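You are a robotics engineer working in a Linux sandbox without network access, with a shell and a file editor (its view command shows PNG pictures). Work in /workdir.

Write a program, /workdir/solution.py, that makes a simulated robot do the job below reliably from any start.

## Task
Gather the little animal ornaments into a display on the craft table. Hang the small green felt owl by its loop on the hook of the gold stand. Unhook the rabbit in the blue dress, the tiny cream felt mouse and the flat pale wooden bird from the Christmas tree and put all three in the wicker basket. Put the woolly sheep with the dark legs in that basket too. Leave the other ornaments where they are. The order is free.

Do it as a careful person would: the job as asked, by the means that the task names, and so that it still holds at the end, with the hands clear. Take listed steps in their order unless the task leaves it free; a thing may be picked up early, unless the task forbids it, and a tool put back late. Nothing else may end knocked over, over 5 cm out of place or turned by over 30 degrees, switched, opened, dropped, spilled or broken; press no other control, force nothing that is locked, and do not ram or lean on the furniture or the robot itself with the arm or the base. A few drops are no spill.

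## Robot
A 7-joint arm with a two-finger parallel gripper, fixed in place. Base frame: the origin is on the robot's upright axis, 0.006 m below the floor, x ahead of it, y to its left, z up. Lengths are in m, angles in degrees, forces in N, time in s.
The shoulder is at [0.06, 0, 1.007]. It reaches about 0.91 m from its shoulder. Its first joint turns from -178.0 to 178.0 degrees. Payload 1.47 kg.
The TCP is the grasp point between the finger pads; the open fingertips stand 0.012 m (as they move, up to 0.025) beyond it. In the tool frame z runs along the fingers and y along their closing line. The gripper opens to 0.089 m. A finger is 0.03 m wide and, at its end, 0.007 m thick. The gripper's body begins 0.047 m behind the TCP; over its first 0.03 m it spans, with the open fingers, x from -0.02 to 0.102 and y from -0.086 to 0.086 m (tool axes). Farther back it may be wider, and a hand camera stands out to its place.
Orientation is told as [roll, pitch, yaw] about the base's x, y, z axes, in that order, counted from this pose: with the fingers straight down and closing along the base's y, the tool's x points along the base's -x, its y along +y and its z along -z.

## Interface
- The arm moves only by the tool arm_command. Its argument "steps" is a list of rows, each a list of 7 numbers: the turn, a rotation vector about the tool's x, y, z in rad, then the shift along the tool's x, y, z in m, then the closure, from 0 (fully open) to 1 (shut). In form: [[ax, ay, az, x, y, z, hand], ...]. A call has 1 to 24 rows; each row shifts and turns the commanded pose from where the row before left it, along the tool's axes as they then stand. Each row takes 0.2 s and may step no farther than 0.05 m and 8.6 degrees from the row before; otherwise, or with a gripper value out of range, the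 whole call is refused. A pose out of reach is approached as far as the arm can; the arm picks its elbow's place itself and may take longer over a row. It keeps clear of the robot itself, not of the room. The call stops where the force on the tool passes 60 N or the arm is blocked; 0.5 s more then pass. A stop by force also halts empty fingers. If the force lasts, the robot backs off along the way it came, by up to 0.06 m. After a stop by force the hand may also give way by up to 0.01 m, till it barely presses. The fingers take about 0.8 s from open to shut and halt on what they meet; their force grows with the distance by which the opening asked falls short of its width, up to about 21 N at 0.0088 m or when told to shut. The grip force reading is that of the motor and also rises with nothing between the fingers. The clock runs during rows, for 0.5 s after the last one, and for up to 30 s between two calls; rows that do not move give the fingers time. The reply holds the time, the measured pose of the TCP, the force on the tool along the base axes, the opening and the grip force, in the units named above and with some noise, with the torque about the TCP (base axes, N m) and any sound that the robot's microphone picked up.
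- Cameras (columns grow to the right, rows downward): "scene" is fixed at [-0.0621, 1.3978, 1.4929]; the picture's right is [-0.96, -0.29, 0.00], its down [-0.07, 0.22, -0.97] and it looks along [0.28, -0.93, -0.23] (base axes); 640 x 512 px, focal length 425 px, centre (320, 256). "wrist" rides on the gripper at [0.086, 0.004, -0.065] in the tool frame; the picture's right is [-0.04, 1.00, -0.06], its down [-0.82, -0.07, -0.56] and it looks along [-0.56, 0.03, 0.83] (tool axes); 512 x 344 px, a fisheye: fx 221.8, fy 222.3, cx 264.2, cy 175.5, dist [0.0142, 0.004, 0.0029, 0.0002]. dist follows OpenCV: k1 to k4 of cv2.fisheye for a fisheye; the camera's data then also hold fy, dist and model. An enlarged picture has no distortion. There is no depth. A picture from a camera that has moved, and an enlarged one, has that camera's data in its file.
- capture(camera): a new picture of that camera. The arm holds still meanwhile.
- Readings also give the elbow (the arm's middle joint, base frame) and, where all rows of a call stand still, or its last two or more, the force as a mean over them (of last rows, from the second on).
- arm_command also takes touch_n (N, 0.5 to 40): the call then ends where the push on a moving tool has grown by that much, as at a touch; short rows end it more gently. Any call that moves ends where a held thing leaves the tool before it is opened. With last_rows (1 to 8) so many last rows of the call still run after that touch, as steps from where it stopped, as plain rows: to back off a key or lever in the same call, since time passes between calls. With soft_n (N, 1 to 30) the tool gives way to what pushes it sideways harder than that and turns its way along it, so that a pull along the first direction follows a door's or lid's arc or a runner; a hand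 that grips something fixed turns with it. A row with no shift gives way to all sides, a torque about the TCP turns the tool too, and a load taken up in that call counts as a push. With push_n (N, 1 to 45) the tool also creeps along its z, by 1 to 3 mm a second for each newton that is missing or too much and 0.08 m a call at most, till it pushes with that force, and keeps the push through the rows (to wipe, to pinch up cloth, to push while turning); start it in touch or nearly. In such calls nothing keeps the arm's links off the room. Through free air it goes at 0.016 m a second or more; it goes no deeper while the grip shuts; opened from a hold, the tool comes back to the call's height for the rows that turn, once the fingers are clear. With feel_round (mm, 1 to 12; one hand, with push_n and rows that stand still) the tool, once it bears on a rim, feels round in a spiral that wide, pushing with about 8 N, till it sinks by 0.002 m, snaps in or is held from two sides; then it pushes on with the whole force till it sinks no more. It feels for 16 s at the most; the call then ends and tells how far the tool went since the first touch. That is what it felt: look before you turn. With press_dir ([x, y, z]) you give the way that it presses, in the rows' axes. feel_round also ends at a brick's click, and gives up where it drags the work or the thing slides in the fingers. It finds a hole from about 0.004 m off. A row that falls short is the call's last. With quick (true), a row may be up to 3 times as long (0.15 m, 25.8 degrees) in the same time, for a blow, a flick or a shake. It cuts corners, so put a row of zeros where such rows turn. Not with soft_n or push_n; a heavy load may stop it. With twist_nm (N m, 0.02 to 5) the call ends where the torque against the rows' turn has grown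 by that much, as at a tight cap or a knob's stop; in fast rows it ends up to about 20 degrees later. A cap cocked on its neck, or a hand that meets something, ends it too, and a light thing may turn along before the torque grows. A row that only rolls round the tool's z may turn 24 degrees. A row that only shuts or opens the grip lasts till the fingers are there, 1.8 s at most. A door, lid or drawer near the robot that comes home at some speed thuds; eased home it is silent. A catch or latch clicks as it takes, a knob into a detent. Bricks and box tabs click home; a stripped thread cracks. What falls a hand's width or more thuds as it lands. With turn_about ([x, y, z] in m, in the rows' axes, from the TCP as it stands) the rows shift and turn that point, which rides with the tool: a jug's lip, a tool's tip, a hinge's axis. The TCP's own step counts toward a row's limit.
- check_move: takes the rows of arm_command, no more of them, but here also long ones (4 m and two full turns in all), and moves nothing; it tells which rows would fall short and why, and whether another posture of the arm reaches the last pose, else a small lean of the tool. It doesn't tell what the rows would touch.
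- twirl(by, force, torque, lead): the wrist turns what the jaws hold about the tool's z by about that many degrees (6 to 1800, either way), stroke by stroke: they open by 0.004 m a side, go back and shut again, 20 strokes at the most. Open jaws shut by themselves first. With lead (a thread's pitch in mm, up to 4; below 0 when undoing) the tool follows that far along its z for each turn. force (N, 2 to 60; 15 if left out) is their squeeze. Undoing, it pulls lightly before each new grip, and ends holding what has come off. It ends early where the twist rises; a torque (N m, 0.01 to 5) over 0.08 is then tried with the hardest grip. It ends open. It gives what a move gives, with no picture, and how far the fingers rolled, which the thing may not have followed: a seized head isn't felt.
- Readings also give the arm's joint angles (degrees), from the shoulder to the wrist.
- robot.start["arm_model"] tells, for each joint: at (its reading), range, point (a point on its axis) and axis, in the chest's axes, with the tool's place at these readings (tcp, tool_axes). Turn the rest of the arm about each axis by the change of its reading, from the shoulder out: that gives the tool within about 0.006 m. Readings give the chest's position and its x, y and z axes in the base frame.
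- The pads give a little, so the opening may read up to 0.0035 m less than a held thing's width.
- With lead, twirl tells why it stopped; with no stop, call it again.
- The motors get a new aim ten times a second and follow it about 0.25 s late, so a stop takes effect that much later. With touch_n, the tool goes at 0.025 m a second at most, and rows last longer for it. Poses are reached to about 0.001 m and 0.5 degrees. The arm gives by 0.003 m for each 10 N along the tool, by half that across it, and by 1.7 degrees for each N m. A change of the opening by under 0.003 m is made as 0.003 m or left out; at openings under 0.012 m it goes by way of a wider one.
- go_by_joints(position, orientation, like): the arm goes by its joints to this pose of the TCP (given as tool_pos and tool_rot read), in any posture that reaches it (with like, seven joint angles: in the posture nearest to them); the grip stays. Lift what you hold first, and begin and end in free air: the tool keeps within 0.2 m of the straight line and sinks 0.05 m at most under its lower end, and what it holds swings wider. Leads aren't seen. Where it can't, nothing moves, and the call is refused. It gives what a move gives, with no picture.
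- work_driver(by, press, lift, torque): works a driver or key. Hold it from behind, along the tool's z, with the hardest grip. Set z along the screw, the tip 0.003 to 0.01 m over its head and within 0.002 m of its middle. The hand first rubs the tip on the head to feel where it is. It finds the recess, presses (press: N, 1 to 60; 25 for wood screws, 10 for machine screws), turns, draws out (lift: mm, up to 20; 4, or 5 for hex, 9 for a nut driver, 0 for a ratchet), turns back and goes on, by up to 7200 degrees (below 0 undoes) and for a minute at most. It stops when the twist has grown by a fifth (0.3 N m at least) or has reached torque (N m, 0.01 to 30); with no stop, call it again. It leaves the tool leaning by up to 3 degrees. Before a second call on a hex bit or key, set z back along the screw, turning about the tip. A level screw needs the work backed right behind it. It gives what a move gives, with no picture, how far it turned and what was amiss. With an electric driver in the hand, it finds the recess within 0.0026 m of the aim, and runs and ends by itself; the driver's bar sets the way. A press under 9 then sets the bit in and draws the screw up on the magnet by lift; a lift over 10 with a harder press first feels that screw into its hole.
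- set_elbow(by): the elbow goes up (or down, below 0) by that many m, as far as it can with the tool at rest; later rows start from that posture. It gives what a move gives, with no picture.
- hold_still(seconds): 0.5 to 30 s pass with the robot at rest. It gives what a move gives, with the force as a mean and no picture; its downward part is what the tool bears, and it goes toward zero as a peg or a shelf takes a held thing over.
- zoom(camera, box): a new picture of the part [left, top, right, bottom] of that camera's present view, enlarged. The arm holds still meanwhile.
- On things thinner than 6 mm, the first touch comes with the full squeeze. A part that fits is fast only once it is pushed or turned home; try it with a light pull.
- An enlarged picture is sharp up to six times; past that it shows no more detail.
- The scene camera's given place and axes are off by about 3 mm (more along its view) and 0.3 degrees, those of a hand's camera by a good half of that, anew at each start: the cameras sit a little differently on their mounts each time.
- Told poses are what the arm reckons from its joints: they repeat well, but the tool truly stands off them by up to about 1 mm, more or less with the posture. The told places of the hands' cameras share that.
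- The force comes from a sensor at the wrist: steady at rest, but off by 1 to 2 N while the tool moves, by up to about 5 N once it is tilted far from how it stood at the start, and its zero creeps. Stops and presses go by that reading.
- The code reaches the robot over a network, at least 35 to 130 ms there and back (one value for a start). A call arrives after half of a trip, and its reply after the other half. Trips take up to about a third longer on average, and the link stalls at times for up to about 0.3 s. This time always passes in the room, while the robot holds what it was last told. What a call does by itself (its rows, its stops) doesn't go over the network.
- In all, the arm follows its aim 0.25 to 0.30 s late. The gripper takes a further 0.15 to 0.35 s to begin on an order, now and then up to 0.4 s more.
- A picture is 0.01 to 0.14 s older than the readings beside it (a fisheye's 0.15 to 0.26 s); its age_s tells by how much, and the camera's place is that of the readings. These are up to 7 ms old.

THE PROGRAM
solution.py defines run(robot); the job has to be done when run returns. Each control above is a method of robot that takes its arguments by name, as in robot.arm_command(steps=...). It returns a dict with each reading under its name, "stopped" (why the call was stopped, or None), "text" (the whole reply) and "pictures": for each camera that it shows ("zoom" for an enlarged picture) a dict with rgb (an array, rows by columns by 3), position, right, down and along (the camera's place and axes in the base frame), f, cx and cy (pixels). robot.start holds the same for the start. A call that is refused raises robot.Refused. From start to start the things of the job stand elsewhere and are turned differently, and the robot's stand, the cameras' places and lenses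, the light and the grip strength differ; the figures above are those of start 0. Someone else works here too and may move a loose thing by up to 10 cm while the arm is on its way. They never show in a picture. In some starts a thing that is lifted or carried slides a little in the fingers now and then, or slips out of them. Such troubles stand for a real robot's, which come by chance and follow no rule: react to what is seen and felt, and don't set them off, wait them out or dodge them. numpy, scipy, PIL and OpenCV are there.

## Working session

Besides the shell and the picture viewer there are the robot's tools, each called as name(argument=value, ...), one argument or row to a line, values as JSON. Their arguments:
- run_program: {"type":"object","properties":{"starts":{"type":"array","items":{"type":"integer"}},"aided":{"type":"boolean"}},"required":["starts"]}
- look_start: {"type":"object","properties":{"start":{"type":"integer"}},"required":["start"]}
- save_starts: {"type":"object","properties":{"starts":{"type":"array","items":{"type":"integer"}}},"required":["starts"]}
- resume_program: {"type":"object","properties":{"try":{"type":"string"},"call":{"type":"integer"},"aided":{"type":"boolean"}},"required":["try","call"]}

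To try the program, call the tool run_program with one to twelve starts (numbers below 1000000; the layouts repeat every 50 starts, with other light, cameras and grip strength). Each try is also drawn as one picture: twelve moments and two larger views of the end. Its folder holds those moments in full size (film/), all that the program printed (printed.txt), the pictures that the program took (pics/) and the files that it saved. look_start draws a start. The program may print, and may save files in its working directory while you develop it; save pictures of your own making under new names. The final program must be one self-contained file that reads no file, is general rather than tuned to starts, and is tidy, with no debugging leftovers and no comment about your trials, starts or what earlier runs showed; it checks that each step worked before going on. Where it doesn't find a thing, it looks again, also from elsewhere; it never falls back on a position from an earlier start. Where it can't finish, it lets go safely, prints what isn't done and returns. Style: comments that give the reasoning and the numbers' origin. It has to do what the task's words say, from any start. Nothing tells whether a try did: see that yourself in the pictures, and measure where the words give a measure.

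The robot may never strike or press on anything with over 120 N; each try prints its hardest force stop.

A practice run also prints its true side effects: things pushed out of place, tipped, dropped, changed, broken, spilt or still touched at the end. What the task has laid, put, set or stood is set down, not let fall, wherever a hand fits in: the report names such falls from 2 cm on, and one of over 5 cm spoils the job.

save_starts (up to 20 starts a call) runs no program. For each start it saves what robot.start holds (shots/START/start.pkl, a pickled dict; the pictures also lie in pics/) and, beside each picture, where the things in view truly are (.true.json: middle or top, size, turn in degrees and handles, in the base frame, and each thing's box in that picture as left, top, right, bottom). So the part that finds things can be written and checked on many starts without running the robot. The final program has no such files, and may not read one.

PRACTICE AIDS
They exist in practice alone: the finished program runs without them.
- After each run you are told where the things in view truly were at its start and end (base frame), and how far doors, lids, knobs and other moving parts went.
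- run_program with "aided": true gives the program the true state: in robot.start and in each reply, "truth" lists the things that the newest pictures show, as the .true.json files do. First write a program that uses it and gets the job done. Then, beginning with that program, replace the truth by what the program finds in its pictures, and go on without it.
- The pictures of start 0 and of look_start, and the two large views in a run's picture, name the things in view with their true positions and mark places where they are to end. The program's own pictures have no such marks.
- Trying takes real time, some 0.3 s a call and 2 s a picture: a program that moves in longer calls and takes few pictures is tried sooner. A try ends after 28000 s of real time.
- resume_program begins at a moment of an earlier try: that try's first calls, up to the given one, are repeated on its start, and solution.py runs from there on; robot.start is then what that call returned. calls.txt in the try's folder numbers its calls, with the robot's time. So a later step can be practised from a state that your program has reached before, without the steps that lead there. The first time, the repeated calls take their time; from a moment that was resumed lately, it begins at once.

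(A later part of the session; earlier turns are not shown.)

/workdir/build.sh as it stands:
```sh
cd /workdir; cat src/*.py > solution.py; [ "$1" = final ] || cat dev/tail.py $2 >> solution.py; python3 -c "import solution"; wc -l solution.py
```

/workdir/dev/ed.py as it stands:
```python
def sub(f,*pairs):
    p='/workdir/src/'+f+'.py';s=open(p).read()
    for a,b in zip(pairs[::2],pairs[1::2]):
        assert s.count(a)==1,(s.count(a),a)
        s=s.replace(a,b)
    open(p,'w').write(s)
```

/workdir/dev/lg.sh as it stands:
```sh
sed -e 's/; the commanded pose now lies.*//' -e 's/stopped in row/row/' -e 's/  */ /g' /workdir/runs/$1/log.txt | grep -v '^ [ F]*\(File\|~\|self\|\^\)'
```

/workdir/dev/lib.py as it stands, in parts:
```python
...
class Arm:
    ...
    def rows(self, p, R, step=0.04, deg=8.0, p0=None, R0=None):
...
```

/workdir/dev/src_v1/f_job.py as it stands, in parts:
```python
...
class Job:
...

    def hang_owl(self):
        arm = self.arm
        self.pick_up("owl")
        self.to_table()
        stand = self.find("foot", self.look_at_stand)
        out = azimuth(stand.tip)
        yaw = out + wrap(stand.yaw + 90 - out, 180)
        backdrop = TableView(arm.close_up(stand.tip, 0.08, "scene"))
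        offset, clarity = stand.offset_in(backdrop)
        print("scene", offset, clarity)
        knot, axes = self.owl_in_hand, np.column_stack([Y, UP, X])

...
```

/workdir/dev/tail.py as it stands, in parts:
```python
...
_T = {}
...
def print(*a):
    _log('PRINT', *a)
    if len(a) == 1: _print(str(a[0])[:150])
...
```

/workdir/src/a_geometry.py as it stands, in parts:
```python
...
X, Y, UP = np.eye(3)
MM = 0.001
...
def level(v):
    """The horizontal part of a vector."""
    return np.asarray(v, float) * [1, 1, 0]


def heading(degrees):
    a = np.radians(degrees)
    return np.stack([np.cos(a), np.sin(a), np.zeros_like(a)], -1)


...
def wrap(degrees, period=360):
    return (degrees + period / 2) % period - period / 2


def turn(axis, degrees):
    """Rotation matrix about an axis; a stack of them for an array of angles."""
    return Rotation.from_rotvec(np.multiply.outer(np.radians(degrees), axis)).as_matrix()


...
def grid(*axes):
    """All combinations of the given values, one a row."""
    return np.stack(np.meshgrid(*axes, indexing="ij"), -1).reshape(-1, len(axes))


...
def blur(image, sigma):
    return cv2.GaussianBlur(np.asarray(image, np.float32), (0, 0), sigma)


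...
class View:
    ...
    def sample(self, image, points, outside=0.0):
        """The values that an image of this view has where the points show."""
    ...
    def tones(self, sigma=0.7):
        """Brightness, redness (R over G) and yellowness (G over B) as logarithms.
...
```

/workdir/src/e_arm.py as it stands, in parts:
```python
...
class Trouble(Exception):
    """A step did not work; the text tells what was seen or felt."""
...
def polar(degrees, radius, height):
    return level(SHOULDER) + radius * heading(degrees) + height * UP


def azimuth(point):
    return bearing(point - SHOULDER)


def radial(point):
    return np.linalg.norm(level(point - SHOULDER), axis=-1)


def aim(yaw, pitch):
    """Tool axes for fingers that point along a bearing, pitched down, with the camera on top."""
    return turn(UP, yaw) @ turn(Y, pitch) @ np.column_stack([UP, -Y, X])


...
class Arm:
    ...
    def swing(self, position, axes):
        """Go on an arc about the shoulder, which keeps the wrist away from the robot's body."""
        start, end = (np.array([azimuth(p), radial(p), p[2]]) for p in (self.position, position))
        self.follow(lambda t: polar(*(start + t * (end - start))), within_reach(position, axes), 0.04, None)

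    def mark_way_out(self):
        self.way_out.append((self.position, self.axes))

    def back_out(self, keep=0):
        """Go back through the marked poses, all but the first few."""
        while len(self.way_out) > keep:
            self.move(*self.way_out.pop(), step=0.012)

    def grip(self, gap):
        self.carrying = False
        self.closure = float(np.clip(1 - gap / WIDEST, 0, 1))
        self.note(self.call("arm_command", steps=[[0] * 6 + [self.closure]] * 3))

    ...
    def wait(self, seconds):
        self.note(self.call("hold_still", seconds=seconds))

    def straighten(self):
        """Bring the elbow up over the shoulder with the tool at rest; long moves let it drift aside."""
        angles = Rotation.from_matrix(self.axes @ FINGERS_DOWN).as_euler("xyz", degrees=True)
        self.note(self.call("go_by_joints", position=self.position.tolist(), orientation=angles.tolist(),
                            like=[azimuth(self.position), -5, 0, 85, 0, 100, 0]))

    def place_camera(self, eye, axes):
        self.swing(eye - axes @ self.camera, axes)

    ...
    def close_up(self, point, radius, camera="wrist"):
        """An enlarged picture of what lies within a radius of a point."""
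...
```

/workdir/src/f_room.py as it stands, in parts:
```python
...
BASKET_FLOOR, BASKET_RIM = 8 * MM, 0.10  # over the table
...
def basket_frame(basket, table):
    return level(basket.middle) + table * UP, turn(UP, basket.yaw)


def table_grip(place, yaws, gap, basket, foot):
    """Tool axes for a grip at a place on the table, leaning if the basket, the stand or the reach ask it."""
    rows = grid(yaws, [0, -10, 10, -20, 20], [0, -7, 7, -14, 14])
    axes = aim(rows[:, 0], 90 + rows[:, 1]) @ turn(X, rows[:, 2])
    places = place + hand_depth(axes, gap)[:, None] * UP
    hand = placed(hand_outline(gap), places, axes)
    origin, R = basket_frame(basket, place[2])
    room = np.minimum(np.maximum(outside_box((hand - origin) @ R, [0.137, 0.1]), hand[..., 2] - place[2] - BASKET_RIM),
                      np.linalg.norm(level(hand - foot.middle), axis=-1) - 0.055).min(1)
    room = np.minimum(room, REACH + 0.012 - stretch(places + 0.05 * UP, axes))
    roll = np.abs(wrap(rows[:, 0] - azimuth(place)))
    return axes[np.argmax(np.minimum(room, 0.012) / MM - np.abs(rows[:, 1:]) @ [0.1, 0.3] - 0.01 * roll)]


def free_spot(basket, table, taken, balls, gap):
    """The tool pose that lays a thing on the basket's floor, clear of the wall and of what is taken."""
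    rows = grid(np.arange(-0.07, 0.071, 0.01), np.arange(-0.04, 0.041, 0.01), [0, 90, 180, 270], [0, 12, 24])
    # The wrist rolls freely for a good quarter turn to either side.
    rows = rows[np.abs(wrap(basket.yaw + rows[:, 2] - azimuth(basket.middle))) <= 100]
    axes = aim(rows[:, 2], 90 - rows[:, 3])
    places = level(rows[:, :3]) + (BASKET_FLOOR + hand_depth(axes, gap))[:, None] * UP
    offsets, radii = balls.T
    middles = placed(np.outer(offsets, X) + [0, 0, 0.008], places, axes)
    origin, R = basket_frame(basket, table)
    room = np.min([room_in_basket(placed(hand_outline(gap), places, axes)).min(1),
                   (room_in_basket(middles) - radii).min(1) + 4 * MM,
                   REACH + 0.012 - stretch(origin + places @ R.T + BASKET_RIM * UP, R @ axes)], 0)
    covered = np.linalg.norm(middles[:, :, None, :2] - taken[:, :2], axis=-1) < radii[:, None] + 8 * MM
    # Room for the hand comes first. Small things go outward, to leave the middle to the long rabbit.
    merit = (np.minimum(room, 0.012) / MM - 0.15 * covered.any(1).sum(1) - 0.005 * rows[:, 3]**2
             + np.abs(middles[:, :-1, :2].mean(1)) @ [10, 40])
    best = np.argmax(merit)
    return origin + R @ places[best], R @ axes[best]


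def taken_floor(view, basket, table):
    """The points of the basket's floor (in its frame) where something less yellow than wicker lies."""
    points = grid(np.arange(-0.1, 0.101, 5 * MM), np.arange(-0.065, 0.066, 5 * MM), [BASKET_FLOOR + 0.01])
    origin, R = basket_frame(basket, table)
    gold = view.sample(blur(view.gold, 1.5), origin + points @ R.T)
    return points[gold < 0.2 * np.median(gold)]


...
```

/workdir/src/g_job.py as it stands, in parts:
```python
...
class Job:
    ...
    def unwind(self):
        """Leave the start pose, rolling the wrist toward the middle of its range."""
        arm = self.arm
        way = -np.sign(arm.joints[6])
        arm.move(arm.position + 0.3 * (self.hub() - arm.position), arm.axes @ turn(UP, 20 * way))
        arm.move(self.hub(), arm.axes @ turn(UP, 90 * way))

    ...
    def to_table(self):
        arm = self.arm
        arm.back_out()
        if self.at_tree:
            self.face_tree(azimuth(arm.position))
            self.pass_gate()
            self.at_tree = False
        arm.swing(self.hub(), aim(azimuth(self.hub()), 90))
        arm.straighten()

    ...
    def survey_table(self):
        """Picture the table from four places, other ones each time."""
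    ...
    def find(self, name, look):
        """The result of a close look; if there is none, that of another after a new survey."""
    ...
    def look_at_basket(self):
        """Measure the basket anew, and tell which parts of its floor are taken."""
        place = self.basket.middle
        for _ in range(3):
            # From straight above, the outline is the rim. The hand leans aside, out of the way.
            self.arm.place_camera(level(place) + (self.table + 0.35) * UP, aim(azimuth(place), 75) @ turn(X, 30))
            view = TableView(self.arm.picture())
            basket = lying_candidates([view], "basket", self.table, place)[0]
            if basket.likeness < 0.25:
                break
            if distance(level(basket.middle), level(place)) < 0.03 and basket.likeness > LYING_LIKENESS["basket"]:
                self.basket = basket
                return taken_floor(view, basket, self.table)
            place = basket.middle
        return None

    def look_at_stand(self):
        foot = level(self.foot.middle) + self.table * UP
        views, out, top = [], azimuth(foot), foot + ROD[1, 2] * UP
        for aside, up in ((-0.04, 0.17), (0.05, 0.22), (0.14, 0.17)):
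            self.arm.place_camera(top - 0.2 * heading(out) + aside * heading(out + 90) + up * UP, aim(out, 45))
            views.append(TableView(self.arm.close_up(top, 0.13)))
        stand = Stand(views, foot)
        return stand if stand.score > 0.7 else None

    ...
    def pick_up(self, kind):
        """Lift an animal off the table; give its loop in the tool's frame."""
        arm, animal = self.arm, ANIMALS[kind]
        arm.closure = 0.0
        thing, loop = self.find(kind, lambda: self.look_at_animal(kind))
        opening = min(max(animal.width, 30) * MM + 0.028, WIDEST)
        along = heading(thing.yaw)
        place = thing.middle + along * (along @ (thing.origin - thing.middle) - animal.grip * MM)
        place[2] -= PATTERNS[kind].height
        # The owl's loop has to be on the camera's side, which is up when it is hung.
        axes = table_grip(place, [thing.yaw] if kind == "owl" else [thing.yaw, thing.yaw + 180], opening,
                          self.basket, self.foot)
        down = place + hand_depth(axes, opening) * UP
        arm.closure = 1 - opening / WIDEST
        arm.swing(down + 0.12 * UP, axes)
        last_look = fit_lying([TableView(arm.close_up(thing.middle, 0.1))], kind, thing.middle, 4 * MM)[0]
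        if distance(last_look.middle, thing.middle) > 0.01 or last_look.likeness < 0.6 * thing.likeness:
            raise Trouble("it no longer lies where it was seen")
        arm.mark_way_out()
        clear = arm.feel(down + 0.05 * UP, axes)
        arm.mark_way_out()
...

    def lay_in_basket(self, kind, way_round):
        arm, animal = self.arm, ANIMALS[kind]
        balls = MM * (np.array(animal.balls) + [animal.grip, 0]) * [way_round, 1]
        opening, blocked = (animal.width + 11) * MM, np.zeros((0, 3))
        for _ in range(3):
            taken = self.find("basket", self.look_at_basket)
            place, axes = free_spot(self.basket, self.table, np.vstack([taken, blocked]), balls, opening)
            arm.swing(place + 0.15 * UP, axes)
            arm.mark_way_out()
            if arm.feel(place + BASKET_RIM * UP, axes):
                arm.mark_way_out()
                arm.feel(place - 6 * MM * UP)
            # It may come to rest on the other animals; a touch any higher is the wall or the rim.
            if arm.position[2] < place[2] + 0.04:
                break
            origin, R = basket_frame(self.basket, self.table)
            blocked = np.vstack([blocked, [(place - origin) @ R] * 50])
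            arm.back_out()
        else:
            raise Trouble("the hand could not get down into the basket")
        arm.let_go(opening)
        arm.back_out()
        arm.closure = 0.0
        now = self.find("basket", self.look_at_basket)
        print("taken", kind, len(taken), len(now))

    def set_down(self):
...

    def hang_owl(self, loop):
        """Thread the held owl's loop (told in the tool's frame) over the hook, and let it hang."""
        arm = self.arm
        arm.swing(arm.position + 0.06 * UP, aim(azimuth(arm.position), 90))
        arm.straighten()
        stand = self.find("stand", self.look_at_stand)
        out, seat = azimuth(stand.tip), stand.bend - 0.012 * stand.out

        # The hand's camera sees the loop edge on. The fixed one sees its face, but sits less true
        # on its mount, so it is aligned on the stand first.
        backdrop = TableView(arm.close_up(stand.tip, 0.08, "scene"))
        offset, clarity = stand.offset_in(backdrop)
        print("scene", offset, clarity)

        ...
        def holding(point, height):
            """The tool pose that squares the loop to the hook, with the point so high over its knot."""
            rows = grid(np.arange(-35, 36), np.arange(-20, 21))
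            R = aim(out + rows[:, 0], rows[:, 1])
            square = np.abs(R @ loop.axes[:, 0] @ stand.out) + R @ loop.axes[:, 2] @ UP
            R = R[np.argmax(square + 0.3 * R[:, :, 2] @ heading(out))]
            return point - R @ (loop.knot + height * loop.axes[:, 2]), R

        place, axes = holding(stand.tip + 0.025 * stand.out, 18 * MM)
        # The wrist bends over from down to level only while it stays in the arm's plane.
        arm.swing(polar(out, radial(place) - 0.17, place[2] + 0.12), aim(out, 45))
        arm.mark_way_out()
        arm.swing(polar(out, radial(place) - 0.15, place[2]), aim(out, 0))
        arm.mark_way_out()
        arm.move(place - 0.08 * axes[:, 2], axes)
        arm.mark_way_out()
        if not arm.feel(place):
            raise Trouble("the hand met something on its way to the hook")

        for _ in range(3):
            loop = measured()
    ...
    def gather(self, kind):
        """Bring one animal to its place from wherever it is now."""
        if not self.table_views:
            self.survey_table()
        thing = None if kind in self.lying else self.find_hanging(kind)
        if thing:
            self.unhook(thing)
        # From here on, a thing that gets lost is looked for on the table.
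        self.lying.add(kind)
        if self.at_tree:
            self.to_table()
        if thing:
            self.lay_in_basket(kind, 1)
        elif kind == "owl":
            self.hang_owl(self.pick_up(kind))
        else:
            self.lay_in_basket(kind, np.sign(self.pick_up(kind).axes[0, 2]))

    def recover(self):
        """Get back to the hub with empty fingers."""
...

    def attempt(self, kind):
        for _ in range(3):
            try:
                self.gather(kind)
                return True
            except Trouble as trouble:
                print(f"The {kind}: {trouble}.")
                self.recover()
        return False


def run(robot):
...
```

View /workdir/pics/m.png

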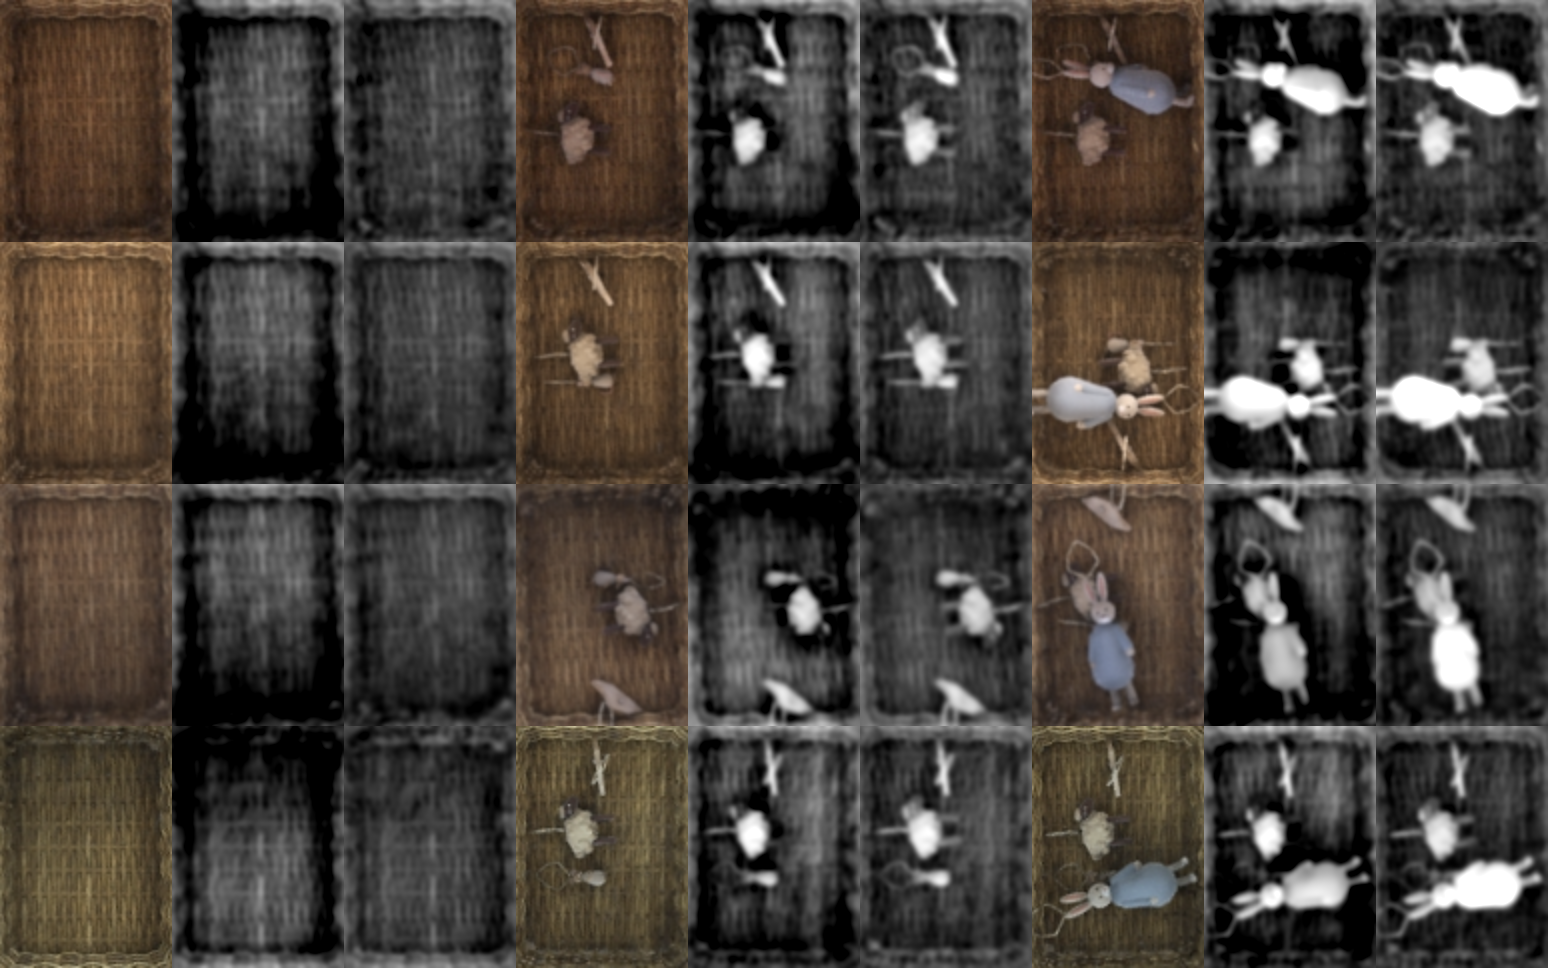

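```bash
cd /workdir/dev && python3 - <<'E'
from ed import *
sub('f_room','''    """The points of the basket's floor (in its frame) where something less yellow than wicker lies."""
    points = grid(np.arange(-0.1, 0.101, 5 * MM), np.arange(-0.065, 0.066, 5 * MM), [BASKET_FLOOR + 0.01])
    origin, R = basket_frame(basket, table)
    gold = view.sample(blur(view.gold, 1.5), origin + points @ R.T)
    return points[gold < 0.2 * np.median(gold)]
''','''    """The points of the basket's floor (in its frame) where something brighter and greyer than wicker lies."""
    points = grid(np.arange(-0.11, 0.111, 5 * MM), np.arange(-0.07, 0.071, 5 * MM), [BASKET_FLOOR + 0.01])
    origin, R = basket_frame(basket, table)
    pale = view.sample(view.tones(1.5) @ [1, -1, -2], origin + points @ R.T)
    return points[pale > np.median(pale) + 0.45]  # the weave varies by half as much
''','@ [10, 40])','@ [40, 30])',
'''    rows = grid(yaws, [0, -10, 10, -20, 20], [0, -7, 7, -14, 14])
    axes = aim(rows[:, 0], 90 + rows[:, 1]) @ turn(X, rows[:, 2])
''','''    rows = grid(np.arange(-165, 181, 15), np.arange(-30, 31, 10), np.arange(-14, 15, 7))
    axes = aim(yaw + rows[:, 0], 90 + rows[:, 1]) @ turn(X, rows[:, 2])
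''','''def table_grip(place, yaws, gap, basket, foot):
    """Tool axes for a grip at a place on the table, leaning if the basket, the stand or the reach ask it."""
''','''def table_grip(place, yaw, either_way, gap, basket, foot):
    """Tool axes to take a lying thing across its length, from above as far as basket, stand and reach allow."""
''','''    roll = np.abs(wrap(rows[:, 0] - azimuth(place)))
    return axes[np.argmax(np.minimum(room, 0.012) / MM - np.abs(rows[:, 1:]) @ [0.1, 0.3] - 0.01 * roll)]
''','''    askew = np.abs(wrap(rows, 180 if either_way else 360)) @ [0.2, 0.1, 0.3]
    roll = np.abs(wrap(yaw + rows[:, 0] - azimuth(place)))
    return axes[np.argmax(np.minimum(room, 0.008) / MM - askew - 0.01 * roll)]
''')
sub('g_job','''        axes = table_grip(place, [thing.yaw] if kind == "owl" else [thing.yaw, thing.yaw + 180], opening,
                          self.basket, self.foot)
''','''        axes = table_grip(place, thing.yaw, kind != "owl", opening, self.basket, self.foot)
''','''    def lay_in_basket(self, kind, way_round):
''','''    def lay_in_basket(self, kind, way_round, taken):
''','''            taken = self.find("basket", self.look_at_basket)
            place, axes''','''            place, axes''','''            arm.back_out()
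        else:
            raise Trouble("the hand could''','''            arm.back_out()
            taken = self.find("basket", self.look_at_basket)
        else:
            raise Trouble("the hand could''','''        print("taken", kind, len(taken), len(now))
''','''        new = [point for point in now if not (np.linalg.norm(taken - point, axis=1) < 8 * MM).any()]
        print("taken", kind, len(taken), len(now), len(new))
        if len(new) < 3:
            raise Trouble("it was not seen in the basket after letting go")
''','''            self.arm.place_camera(level(place) + (self.table + 0.35) * UP, aim(azimuth(place), 75) @ turn(X, 30))
''','''            self.arm.place_camera(polar(azimuth(place), radial(place) + 0.03, self.table + 0.34),
                                  aim(azimuth(place), 75) @ turn(X, 30))
''','''                self.basket = basket
                return taken_floor(view, basket, self.table)
''','''                # Its two ends look alike; keep calling the same one its front.
                self.basket = basket._replace(yaw=self.basket.yaw + wrap(basket.yaw - self.basket.yaw, 180))
                return taken_floor(view, self.basket, self.table)
''','''    def hang_owl(self, loop):
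        """Thread the held owl's loop (told in the tool's frame) over the hook, and let it hang."""
        arm = self.arm
        arm.swing(arm.position + 0.06 * UP, aim(azimuth(arm.position), 90))
        arm.straighten()
''','''    def hang_owl(self):
        """Pick the owl up, thread its loop over the hook, and let it hang."""
        arm = self.arm
''','''        place, axes = holding(stand.tip + 0.025 * stand.out, 18 * MM)
        # The wrist bends over from down to level only while it stays in the arm's plane.
        arm.swing(polar(out, radial(place) - 0.17, place[2] + 0.12), aim(out, 45))
        arm.mark_way_out()
''','''        loop = self.pick_up("owl")
        if loop.axes[0, 2] < 0.8 or abs(loop.axes[1, 0]) < 0.6:
            raise Trouble("it could not be taken in a way that lets it be hung")
        place, axes = holding(stand.tip + 0.025 * stand.out, 18 * MM)
        # The wrist bends over from down to level only while it stays in the arm's plane.
        arm.swing(polar(out, radial(place) - 0.2, self.table + 0.16), aim(out, 80))
        arm.straighten()
        arm.mark_way_out()
''','''        if thing:
            self.lay_in_basket(kind, 1)
        elif kind == "owl":
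            self.hang_owl(self.pick_up(kind))
        else:
            self.lay_in_basket(kind, np.sign(self.pick_up(kind).axes[0, 2]))
''','''        if kind == "owl":
            self.hang_owl()
        else:
            taken = self.find("basket", self.look_at_basket)
            self.lay_in_basket(kind, 1 if thing else np.sign(self.pick_up(kind).axes[0, 2]), taken)
''','''                self.recover()
        return False
''','''                self.recover()
                self.table_views = []
        return False
''','''    def attempt(self, kind):
        for _ in range(3):''','''    def attempt(self, kind):
        for _ in range(5):''',
'''aside * heading(out + 90) + up * UP, aim(out, 45))''','''aside * heading(out + 90) + up * UP,
                                  aim(out - 100 * aside, 40))''')
E
cat > x3.py <<'E'

def _run(robot):
    job = Job(robot); job.unwind(); job.survey_table(); arm = job.arm
    job.lying.discard('sheep') if False else None
    rnd = np.random.default_rng(int(abs(robot.start['tool_pos'][0]) * 1e4))
    for k in range(5):
        try:
            loop = job.pick_up('owl')
            t = _T['felt owl ornament']
            print('picked', t['centre'], t['yaw'], t.get('tilt'), t['foot_top_z'], 'gap', arm.gap, 'up', loop.axes[:, 2], 'normal', loop.axes[:, 0])
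            spot = polar(azimuth(job.foot.middle) + rnd.uniform(8, 14), radial(job.foot.middle) - 0.13, job.table + rnd.uniform(0.13, 0.18))
            arm.swing(spot, aim(azimuth(spot) + rnd.uniform(-60, 60), rnd.uniform(50, 80)) @ turn(X, rnd.uniform(-40, 40)))
            arm.close_up(arm.position + 0.04 * arm.axes[:, 0], 0.05)
            arm.grip(0.06); arm.wait(2)
        except Trouble as e:
            print('trouble', e)
        job.recover(); job.table_views = []
    job.attempt('owl')
E
cd ..; sh build.sh dev dev/x3.py
```

```text
1356 solution.py
```

run_program(
  starts=[55,58,62,65],
  aided=true,
)

```text
start 55: the program ran to its end; ended at 343 s after 210 calls; force stops 0; side effects: owl was dropped, not set down; picture: runs/021_start55/film.png
truly, at the start (base frame, m): felt owl ornament middle [0.531, -0.006, 0.78], turned -1.0 degrees; display stand hook top [0.76, 0.032, 1.069], turned 161.0 degrees; wicker basket middle [0.487, 0.367, 0.813], turned -86.0 degrees; felt rabbit ornament middle [0.227, -0.562, 1.596], turned -92.0 degrees; felt mouse ornament middle [0.269, -0.491, 1.524], turned -92.0 degrees; felt sheep ornament middle [0.407, -0.032, 0.779], turned 2.0 degrees
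truly, at the end (base frame, m): felt owl ornament middle [0.764, 0.041, 1.029], turned 104.0 degrees; display stand hook top [0.76, 0.032, 1.069], turned 161.0 degrees; wicker basket middle [0.487, 0.367, 0.813], turned -86.0 degrees; felt rabbit ornament middle [0.227, -0.562, 1.596], turned -92.0 degrees; felt mouse ornament middle [0.269, -0.491, 1.524], turned -92.0 degrees; felt sheep ornament middle [0.407, -0.032, 0.779], turned 2.0 degrees; ornament display stand middle [0.747, -0.003, 0.921], turned 161.0 degrees; mint paper honeycomb ball middle [0.972, 0.163, 0.827], turned 82.0 degrees; brown paper honeycomb drop middle [0.976, 0.072, 0.801], turned -157.0 degrees; small cream paper honeycomb ball middle [0.953, -0.049, 0.808], turned 78.0 degrees; green fold-out ornament cover middle [0.695, 0.373, 0.769], turned to -0.0 degrees (shut 0.0, open 355.0); shallow card tray middle [0.983, 0.086, 0.789], turned -95.0 degrees; bauble middle [0.629, -0.341, 1.05], turned -92.0 degrees
truly, parts that move: right table drawer slides from 0 (shut) to 320 (open) mm: 0 at the start, 0 to 0 on the way, 0 at the end; green fold-out ornament cover turns from 0 (shut) to 355 (open) degrees: -0 at the start, -0 to -0 on the way, -0 at the end

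start 58: the program ran to its end; ended at 597 s after 394 calls; force stops 0; side effects: owl was dropped, not set down; picture: runs/021_start58/film.png
truly, at the start (base frame, m): felt owl ornament middle [0.612, 0.079, 0.768], turned 5.0 degrees; display stand hook top [0.816, 0.112, 1.057], turned -165.0 degrees; wooden bird ornament middle [0.35, -0.41, 1.386], turned -88.0 degrees; wicker basket middle [0.503, 0.284, 0.804], turned -98.0 degrees; felt rabbit ornament middle [0.351, -0.495, 1.585], turned -88.0 degrees; felt mouse ornament middle [0.387, -0.422, 1.513], turned -88.0 degrees; felt sheep ornament middle [0.494, 0.046, 0.768], turned 6.0 degrees; large lace bow middle [0.214, -0.424, 1.122], turned -88.0 degrees; teal paper honeycomb ball middle [0.619, -0.359, 1.298], turned -88.0 degrees
truly, at the end (base frame, m): felt owl ornament middle [0.638, 0.295, 0.77], turned 123.0 degrees; display stand hook top [0.816, 0.112, 1.057], turned -165.0 degrees; wooden bird ornament middle [0.35, -0.41, 1.386], turned -88.0 degrees; wicker basket middle [0.503, 0.284, 0.804], turned -98.0 degrees; felt rabbit ornament middle [0.351, -0.495, 1.585], turned -88.0 degrees; felt mouse ornament middle [0.387, -0.422, 1.513], turned -88.0 degrees; felt sheep ornament middle [0.494, 0.046, 0.768], turned 6.0 degrees
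truly, parts that move: green fold-out ornament cover turns from 0 (shut) to 355 (open) degrees: -0 at the start, -0 to -0 on the way, -0 at the end; right table drawer slides from 0 (shut) to 320 (open) mm: 0 at the start, 0 to 0 on the way, 0 at the end
The owl: the owl was not seen on the table.
The owl: the owl was not seen on the table.
The owl: the owl was not seen on the table.
The owl: the owl was not seen on the table.
The owl: the owl was not seen on the table.

start 62: the program ran to its end; ended at 589 s after 393 calls; force stops 0; side effects: owl was dropped, not set down; picture: runs/021_start62/film.png
truly, at the start (base frame, m): felt owl ornament middle [0.508, 0.414, 0.775], turned 41.0 degrees; display stand hook top [0.63, 0.553, 1.064], turned -129.0 degrees; wicker basket middle [0.245, 0.644, 0.809], turned -39.0 degrees; felt rabbit ornament middle [0.634, -0.205, 1.592], turned -52.0 degrees; felt sheep ornament middle [0.431, 0.317, 0.774], turned 41.0 degrees; large lace bow middle [0.481, -0.228, 1.128], turned -52.0 degrees; large ribbon bow middle [0.495, -0.309, 1.241], turned -52.0 degrees; pink paper honeycomb drop middle [0.533, -0.306, 1.066], turned -52.0 degrees; knitted skate ornament middle [0.553, -0.364, 1.327], turned -52.0 degrees
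truly, at the end (base frame, m): felt owl ornament middle [0.392, 0.612, 0.777], turned 146.0 degrees; display stand hook top [0.63, 0.553, 1.064], turned -129.0 degrees; wicker basket middle [0.245, 0.644, 0.809], turned -39.0 degrees; felt rabbit ornament middle [0.634, -0.205, 1.592], turned -52.0 degrees; felt sheep ornament middle [0.431, 0.317, 0.774], turned 41.0 degrees
truly, parts that move: green fold-out ornament cover turns from 0 (shut) to 355 (open) degrees: -0 at the start, -0 to -0 on the way, -0 at the end; right table drawer slides from 0 (shut) to 320 (open) mm: 0 at the start, 0 to 0 on the way, 0 at the end
The owl: the owl was not seen on the table.
The owl: the owl was not seen on the table.
The owl: the owl was not seen on the table.
The owl: the owl was not seen on the table.
The owl: the owl was not seen on the table.

start 65: the program ran to its end; ended at 572 s after 407 calls; force stops 0; side effects: owl was dropped, not set down; picture: runs/021_start65/film.png
truly, at the start (base frame, m): felt owl ornament middle [0.434, 0.316, 0.765], turned 45.0 degrees; display stand hook top [0.553, 0.463, 1.054], turned -117.0 degrees; wooden bird ornament middle [0.568, -0.226, 1.382], turned -45.0 degrees; wicker basket middle [0.152, 0.501, 0.799], turned 50.0 degrees; felt rabbit ornament middle [0.626, -0.288, 1.581], turned -45.0 degrees; felt mouse ornament middle [0.603, -0.209, 1.509], turned -45.0 degrees; felt sheep ornament middle [0.366, 0.208, 0.764], turned 47.0 degrees; large lace bow middle [0.477, -0.328, 1.118], turned -45.0 degrees; teal paper honeycomb ball middle [0.732, -0.006, 1.294], turned -45.0 degrees; large ribbon bow middle [0.5, -0.407, 1.23], turned -45.0 degrees; pink paper honeycomb drop middle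 [0.537, -0.4, 1.055], turned -45.0 degrees; knitted skate ornament middle [0.564, -0.456, 1.317], turned -45.0 degrees; mint bauble middle [0.689, -0.169, 1.576], turned -45.0 degrees; bauble middle [0.744, 0.156, 1.035], turned -45.0 degrees; large bead garland middle [0.692, -0.42, 1.214]
truly, at the end (base frame, m): felt owl ornament middle [0.467, 0.404, 0.765], turned -86.0 degrees; display stand hook top [0.553, 0.463, 1.054], turned -117.0 degrees; wooden bird ornament middle [0.568, -0.226, 1.382], turned -45.0 degrees; wicker basket middle [0.152, 0.501, 0.799], turned 50.0 degrees; felt rabbit ornament middle [0.626, -0.288, 1.581], turned -45.0 degrees; felt mouse ornament middle [0.603, -0.209, 1.509], turned -45.0 degrees; felt sheep ornament middle [0.366, 0.208, 0.764], turned 47.0 degrees
truly, parts that move: green fold-out ornament cover turns from 0 (shut) to 355 (open) degrees: -0 at the start, -0 to -0 on the way, -0 at the end
The owl: the owl was not seen on the table.
The owl: the owl was not seen on the table.
The owl: the owl was not seen on the table.
The owl: the owl was not seen on the table.
The owl: the owl was not seen on the table.
```

```bash
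cd /workdir && for s in 55 58 62 65; do echo == $s; sh dev/lg.sh 021_start$s | grep -E 'PRINT|fit:owl/2|fit:sheep/2|Trace|Error' | cut -c1-170 | head -24; done
```

```text
== 55
 FIT Lying fit:sheep/2 likeness=0.5 middle=[0.531 0.011 0.78 ] yaw=4.63 origin=[0.551 0.01 0.78 ]
 FIT Lying fit:owl/2 likeness=0.75 middle=[0.533 0.011 0.784] yaw=267.37 origin=[ 0.532 -0.014 0.784]
PRINT picked [0.531, -0.006, 0.895] -2.0 85 [0.872, 0.919] gap 0.0151 up [1. 0.011 0.018] normal [ 0.011 -1. -0.01 ]
 FIT Lying fit:sheep/2 likeness=0.48 middle=[0.552 0.126 0.784] yaw=331.96 origin=[0.569 0.115 0.784]
 FIT Lying fit:owl/2 likeness=0.73 middle=[0.556 0.126 0.784] yaw=63.96 origin=[0.567 0.149 0.784]
PRINT picked [0.563, 0.144, 0.896] -21.0 83 [0.87, 0.923] gap 0.0151 up [ 0.995 -0.03 0.099] normal [-0.017 -0.991 -0.129]
 FIT Lying fit:sheep/2 likeness=0.74 middle=[ 0.413 -0.019 0.785] yaw=271.0 origin=[ 0.411 -0.039 0.785]
 FIT Lying fit:owl/2 likeness=0.64 middle=[ 0.416 -0.023 0.78 ] yaw=172.3 origin=[ 0.391 -0.019 0.78 ]
 FIT Lying fit:sheep/2 likeness=0.42 middle=[0.624 0.154 0.784] yaw=69.27 origin=[0.629 0.173 0.784]
 FIT Lying fit:owl/2 likeness=0.6 middle=[0.625 0.157 0.785] yaw=335.91 origin=[0.648 0.147 0.785]
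PRINT picked [0.64, 0.149, 0.899] 67.0 90 [0.878, 0.92] gap 0.0112 up [ 0.994 -0.074 -0.075] normal [ 0.068 -0.093 0.993]
 FIT Lying fit:sheep/2 likeness=0.49 middle=[0.628 0.085 0.783] yaw=138.54 origin=[0.611 0.096 0.783]
 FIT Lying fit:owl/2 likeness=0.72 middle=[0.627 0.084 0.783] yaw=55.02 origin=[0.642 0.105 0.783]
PRINT picked [0.635, 0.098, 0.895] 150.0 84 [0.868, 0.921] gap 0.0151 up [ 0.999 0.008 -0.039] normal [-0.002 -0.968 -0.251]
 FIT Lying fit:sheep/2 likeness=0.74 middle=[ 0.413 -0.019 0.783] yaw=270.02 origin=[ 0.41 -0.039 0.783]
 FIT Lying fit:owl/2 likeness=0.65 middle=[ 0.416 -0.023 0.781] yaw=174.55 origin=[ 0.391 -0.02 0.781]
 FIT Lying fit:sheep/2 likeness=0.46 middle=[0.619 0.111 0.782] yaw=75.78 origin=[0.621 0.131 0.782]
 FIT Lying fit:owl/2 likeness=0.64 middle=[0.621 0.115 0.782] yaw=341.3 origin=[0.645 0.107 0.782]
PRINT picked [0.637, 0.109, 0.896] 77.0 93 [0.872, 0.92] gap 0.0108 up [ 0.993 -0.108 0.046] normal [-0.075 -0.278 0.958]
PRINT scene [-0.006 -0.002 0.003] 0.9654842019081116
 FIT Lying fit:sheep/2 likeness=0.5 middle=[0.574 0.09 0.784] yaw=39.58 origin=[0.587 0.104 0.784]
 FIT Lying fit:owl/2 likeness=0.74 middle=[0.577 0.088 0.785] yaw=314.02 origin=[0.595 0.07 0.785]
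PRINT threaded [ 0.001 -0. 0.001] [-0.001 -0.003 -0. ] 0.8953771591186523
== 58
 FIT Lying fit:owl/2 likeness=0.74 middle=[0.612 0.099 0.774] yaw=270.54 origin=[0.612 0.074 0.774]
 FIT Lying fit:sheep/2 likeness=0.49 middle=[0.61 0.097 0.778] yaw=-0.08 origin=[0.63 0.094 0.778]
PRINT picked [0.612, 0.079, 0.888] 4.0 85 [0.862, 0.914] gap 0.0151 up [ 0.961 -0.016 -0.277] normal [-0.083 -0.97 -0.231]
 FIT Lying fit:owl/2 likeness=0.65 middle=[0.707 0.185 0.77 ] yaw=22.01 origin=[0.731 0.195 0.77 ]
 FIT Lying fit:sheep/2 likeness=0.47 middle=[0.708 0.185 0.769] yaw=100.29 origin=[0.702 0.204 0.769]
PRINT picked [0.722, 0.19, 0.882] -65.0 84 [0.856, 0.908] gap 0.0148 up [ 0.991 -0.037 0.127] normal [-0.019 -0.99 -0.138]
 FIT Lying fit:owl/2 likeness=0.72 middle=[0.641 0.03 0.772] yaw=338.99 origin=[0.665 0.021 0.772]
 FIT Lying fit:sheep/2 likeness=0.47 middle=[0.638 0.03 0.774] yaw=62.47 origin=[0.645 0.049 0.774]
PRINT picked [0.659, 0.022, 0.885] -108.0 84 [0.859, 0.91] gap 0.0148 up [ 0.999 -0.001 -0.046] normal [-0.009 -0.987 -0.16 ]
 FIT Lying fit:owl/2 likeness=0.63 middle=[0.503 0.056 0.77 ] yaw=181.98 origin=[0.477 0.055 0.77 ]
 FIT Lying fit:sheep/2 likeness=0.71 middle=[0.499 0.059 0.774] yaw=275.76 origin=[0.499 0.039 0.774]
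 FIT Lying fit:owl/2 likeness=0.0 middle=[0.395 0.82 0.77 ] yaw=0.0 origin=[0.42 0.82 0.77]
 FIT Lying fit:sheep/2 likeness=0.0 middle=[0.395 0.82 0.77 ] yaw=0.0 origin=[0.415 0.823 0.77 ]
 FIT Lying fit:owl/2 likeness=0.64 middle=[0.504 0.056 0.769] yaw=178.34 origin=[0.478 0.057 0.769]
 FIT Lying fit:sheep/2 likeness=0.72 middle=[0.5 0.059 0.772] yaw=275.25 origin=[0.499 0.039 0.772]
 FIT Lying fit:owl/2 likeness=0.3 middle=[0.748 0.239 0.764] yaw=33.71 origin=[0.769 0.253 0.764]
 FIT Lying fit:sheep/2 likeness=0.19 middle=[0.743 0.244 0.765] yaw=-8.53 origin=[0.763 0.243 0.765]
PRINT trouble the owl was not seen on the table
 FIT Lying fit:owl/2 likeness=0.65 middle=[0.504 0.057 0.768] yaw=177.77 origin=[0.478 0.058 0.768]
 FIT Lying fit:sheep/2 likeness=0.72 middle=[0.5 0.059 0.771] yaw=276.8 origin=[0.5 0.039 0.771]
 FIT Lying fit:owl/2 likeness=0.3 middle=[0.741 0.238 0.775] yaw=41.0 origin=[0.76 0.255 0.775]
 FIT Lying fit:sheep/2 likeness=0.21 middle=[0.747 0.231 0.781] yaw=90.37 origin=[0.75 0.251 0.781]
 FIT Lying fit:owl/2 likeness=0.64 middle=[0.503 0.057 0.769] yaw=181.86 origin=[0.478 0.056 0.769]
 FIT Lying fit:sheep/2 likeness=0.72 middle=[0.5 0.06 0.77] yaw=276.51 origin=[0.5 0.04 0.77]
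== 62
 FIT Lying fit:sheep/2 likeness=0.55 middle=[0.501 0.43 0.778] yaw=214.45 origin=[0.486 0.416 0.778]
 FIT Lying fit:owl/2 likeness=0.79 middle=[0.498 0.429 0.778] yaw=306.42 origin=[0.513 0.409 0.778]
PRINT picked [0.512, 0.413, 0.894] 40.0 85 [0.868, 0.92] gap 0.0156 up [ 0.993 -0.005 -0.121] normal [-0.035 -0.97 -0.24 ]
 FIT Lying fit:sheep/2 likeness=0.75 middle=[0.431 0.33 0.776] yaw=311.42 origin=[0.442 0.313 0.776]
 FIT Lying fit:owl/2 likeness=0.69 middle=[0.434 0.329 0.774] yaw=213.87 origin=[0.413 0.315 0.774]
 FIT Lying fit:sheep/2 likeness=0.49 middle=[0.474 0.567 0.783] yaw=112.69 origin=[0.464 0.584 0.783]
 FIT Lying fit:owl/2 likeness=0.7 middle=[0.474 0.57 0.782] yaw=23.49 origin=[0.497 0.58 0.782]
PRINT picked [0.49, 0.577, 0.894] 164.0 96 [0.872, 0.916] gap 0.0115 up [ 0.987 -0.04 0.153] normal [ 0.108 -0.538 -0.836]
 FIT Lying fit:sheep/2 likeness=0.75 middle=[0.43 0.33 0.774] yaw=310.96 origin=[0.441 0.314 0.774]
 FIT Lying fit:owl/2 likeness=0.68 middle=[0.434 0.33 0.774] yaw=213.98 origin=[0.413 0.316 0.774]
 FIT Lying fit:sheep/2 likeness=0.5 middle=[0.425 0.547 0.78 ] yaw=4.32 origin=[0.445 0.546 0.78 ]
 FIT Lying fit:owl/2 likeness=0.73 middle=[0.429 0.55 0.777] yaw=98.52 origin=[0.425 0.575 0.777]
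PRINT picked [0.425, 0.569, 0.892] 14.0 84 [0.866, 0.918] gap 0.0152 up [0.84 0.042 0.541] normal [ 0.039 -0.999 0.017]
 FIT Lying fit:sheep/2 likeness=0.54 middle=[0.482 0.495 0.779] yaw=119.41 origin=[0.47 0.511 0.779]
 FIT Lying fit:owl/2 likeness=0.78 middle=[0.484 0.498 0.78 ] yaw=21.08 origin=[0.508 0.507 0.78 ]
PRINT picked [0.5, 0.507, 0.891] 117.0 85 [0.866, 0.917] gap 0.0152 up [ 0.998 -0.014 -0.069] normal [-0.028 -0.977 -0.212]
 FIT Lying fit:sheep/2 likeness=0.75 middle=[0.429 0.33 0.773] yaw=309.59 origin=[0.439 0.313 0.773]
 FIT Lying fit:owl/2 likeness=0.68 middle=[0.433 0.329 0.772] yaw=214.81 origin=[0.412 0.315 0.772]
 FIT Lying fit:sheep/2 likeness=0.38 middle=[0.388 0.752 0.768] yaw=301.49 origin=[0.396 0.734 0.768]
 FIT Lying fit:owl/2 likeness=0.45 middle=[0.386 0.752 0.77 ] yaw=62.63 origin=[0.398 0.775 0.77 ]
 FIT Lying fit:sheep/2 likeness=0.75 middle=[0.429 0.33 0.777] yaw=311.16 origin=[0.44 0.313 0.777]
 FIT Lying fit:owl/2 likeness=0.68 middle=[0.433 0.329 0.774] yaw=216.15 origin=[0.413 0.314 0.774]
 FIT Lying fit:sheep/2 likeness=0.38 middle=[0.387 0.748 0.764] yaw=78.05 origin=[0.389 0.768 0.764]
 FIT Lying fit:owl/2 likeness=0.49 middle=[0.395 0.747 0.767] yaw=179.38 origin=[0.369 0.747 0.767]
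== 65
 FIT Lying fit:sheep/2 likeness=0.55 middle=[0.421 0.336 0.771] yaw=227.26 origin=[0.406 0.323 0.771]
 FIT Lying fit:owl/2 likeness=0.77 middle=[0.422 0.332 0.77 ] yaw=313.68 origin=[0.439 0.314 0.77 ]
PRINT picked [0.435, 0.316, 0.882] 42.0 84 [0.857, 0.906] gap 0.0156 up [0.996 0.016 0.09 ] normal [ 0.016 -1. 0.003]
 FIT Lying fit:sheep/2 likeness=0.75 middle=[0.362 0.222 0.769] yaw=317.54 origin=[0.374 0.207 0.769]
 FIT Lying fit:owl/2 likeness=0.68 middle=[0.366 0.222 0.767] yaw=220.77 origin=[0.347 0.206 0.767]
 FIT Lying fit:sheep/2 likeness=0.52 middle=[0.367 0.472 0.77 ] yaw=-3.24 origin=[0.387 0.469 0.77 ]
 FIT Lying fit:owl/2 likeness=0.73 middle=[0.37 0.474 0.771] yaw=85.73 origin=[0.372 0.499 0.771]
PRINT picked [0.37, 0.49, 0.886] -179.0 85 [0.86, 0.912] gap 0.0153 up [ 0.997 -0.008 -0.076] normal [-0.026 -0.971 -0.236]
 FIT Lying fit:sheep/2 likeness=0.25 middle=[0.572 0.463 0.768] yaw=86.03 origin=[0.576 0.482 0.768]
 FIT Lying fit:owl/2 likeness=0.38 middle=[0.562 0.466 0.767] yaw=322.68 origin=[0.582 0.45 0.767]
 FIT Lying fit:sheep/2 likeness=0.75 middle=[0.361 0.222 0.768] yaw=316.7 origin=[0.374 0.206 0.768]
 FIT Lying fit:owl/2 likeness=0.68 middle=[0.365 0.222 0.766] yaw=220.46 origin=[0.346 0.206 0.766]
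 FIT Lying fit:sheep/2 likeness=0.27 middle=[0.568 0.464 0.764] yaw=65.72 origin=[0.578 0.481 0.764]
 FIT Lying fit:owl/2 likeness=0.37 middle=[0.562 0.466 0.769] yaw=330.27 origin=[0.584 0.453 0.769]
 FIT Lying fit:sheep/2 likeness=0.75 middle=[0.361 0.222 0.768] yaw=316.91 origin=[0.373 0.207 0.768]
 FIT Lying fit:owl/2 likeness=0.68 middle=[0.365 0.223 0.766] yaw=220.06 origin=[0.346 0.206 0.766]
PRINT trouble the owl was not seen on the table
 FIT Lying fit:sheep/2 likeness=0.27 middle=[0.571 0.463 0.765] yaw=67.95 origin=[0.58 0.481 0.765]
 FIT Lying fit:owl/2 likeness=0.35 middle=[0.566 0.467 0.765] yaw=324.86 origin=[0.587 0.453 0.765]
 FIT Lying fit:sheep/2 likeness=0.74 middle=[0.361 0.222 0.769] yaw=316.72 origin=[0.374 0.207 0.769]
 FIT Lying fit:owl/2 likeness=0.66 middle=[0.366 0.223 0.768] yaw=219.93 origin=[0.346 0.207 0.768]
 FIT Lying fit:sheep/2 likeness=0.23 middle=[0.567 0.458 0.765] yaw=69.8 origin=[0.576 0.475 0.765]
 FIT Lying fit:owl/2 likeness=0.34 middle=[0.563 0.464 0.762] yaw=144.58 origin=[0.542 0.479 0.762]
 FIT Lying fit:sheep/2 likeness=0.75 middle=[0.362 0.222 0.77 ] yaw=317.19 origin=[0.374 0.207 0.77 ]
```

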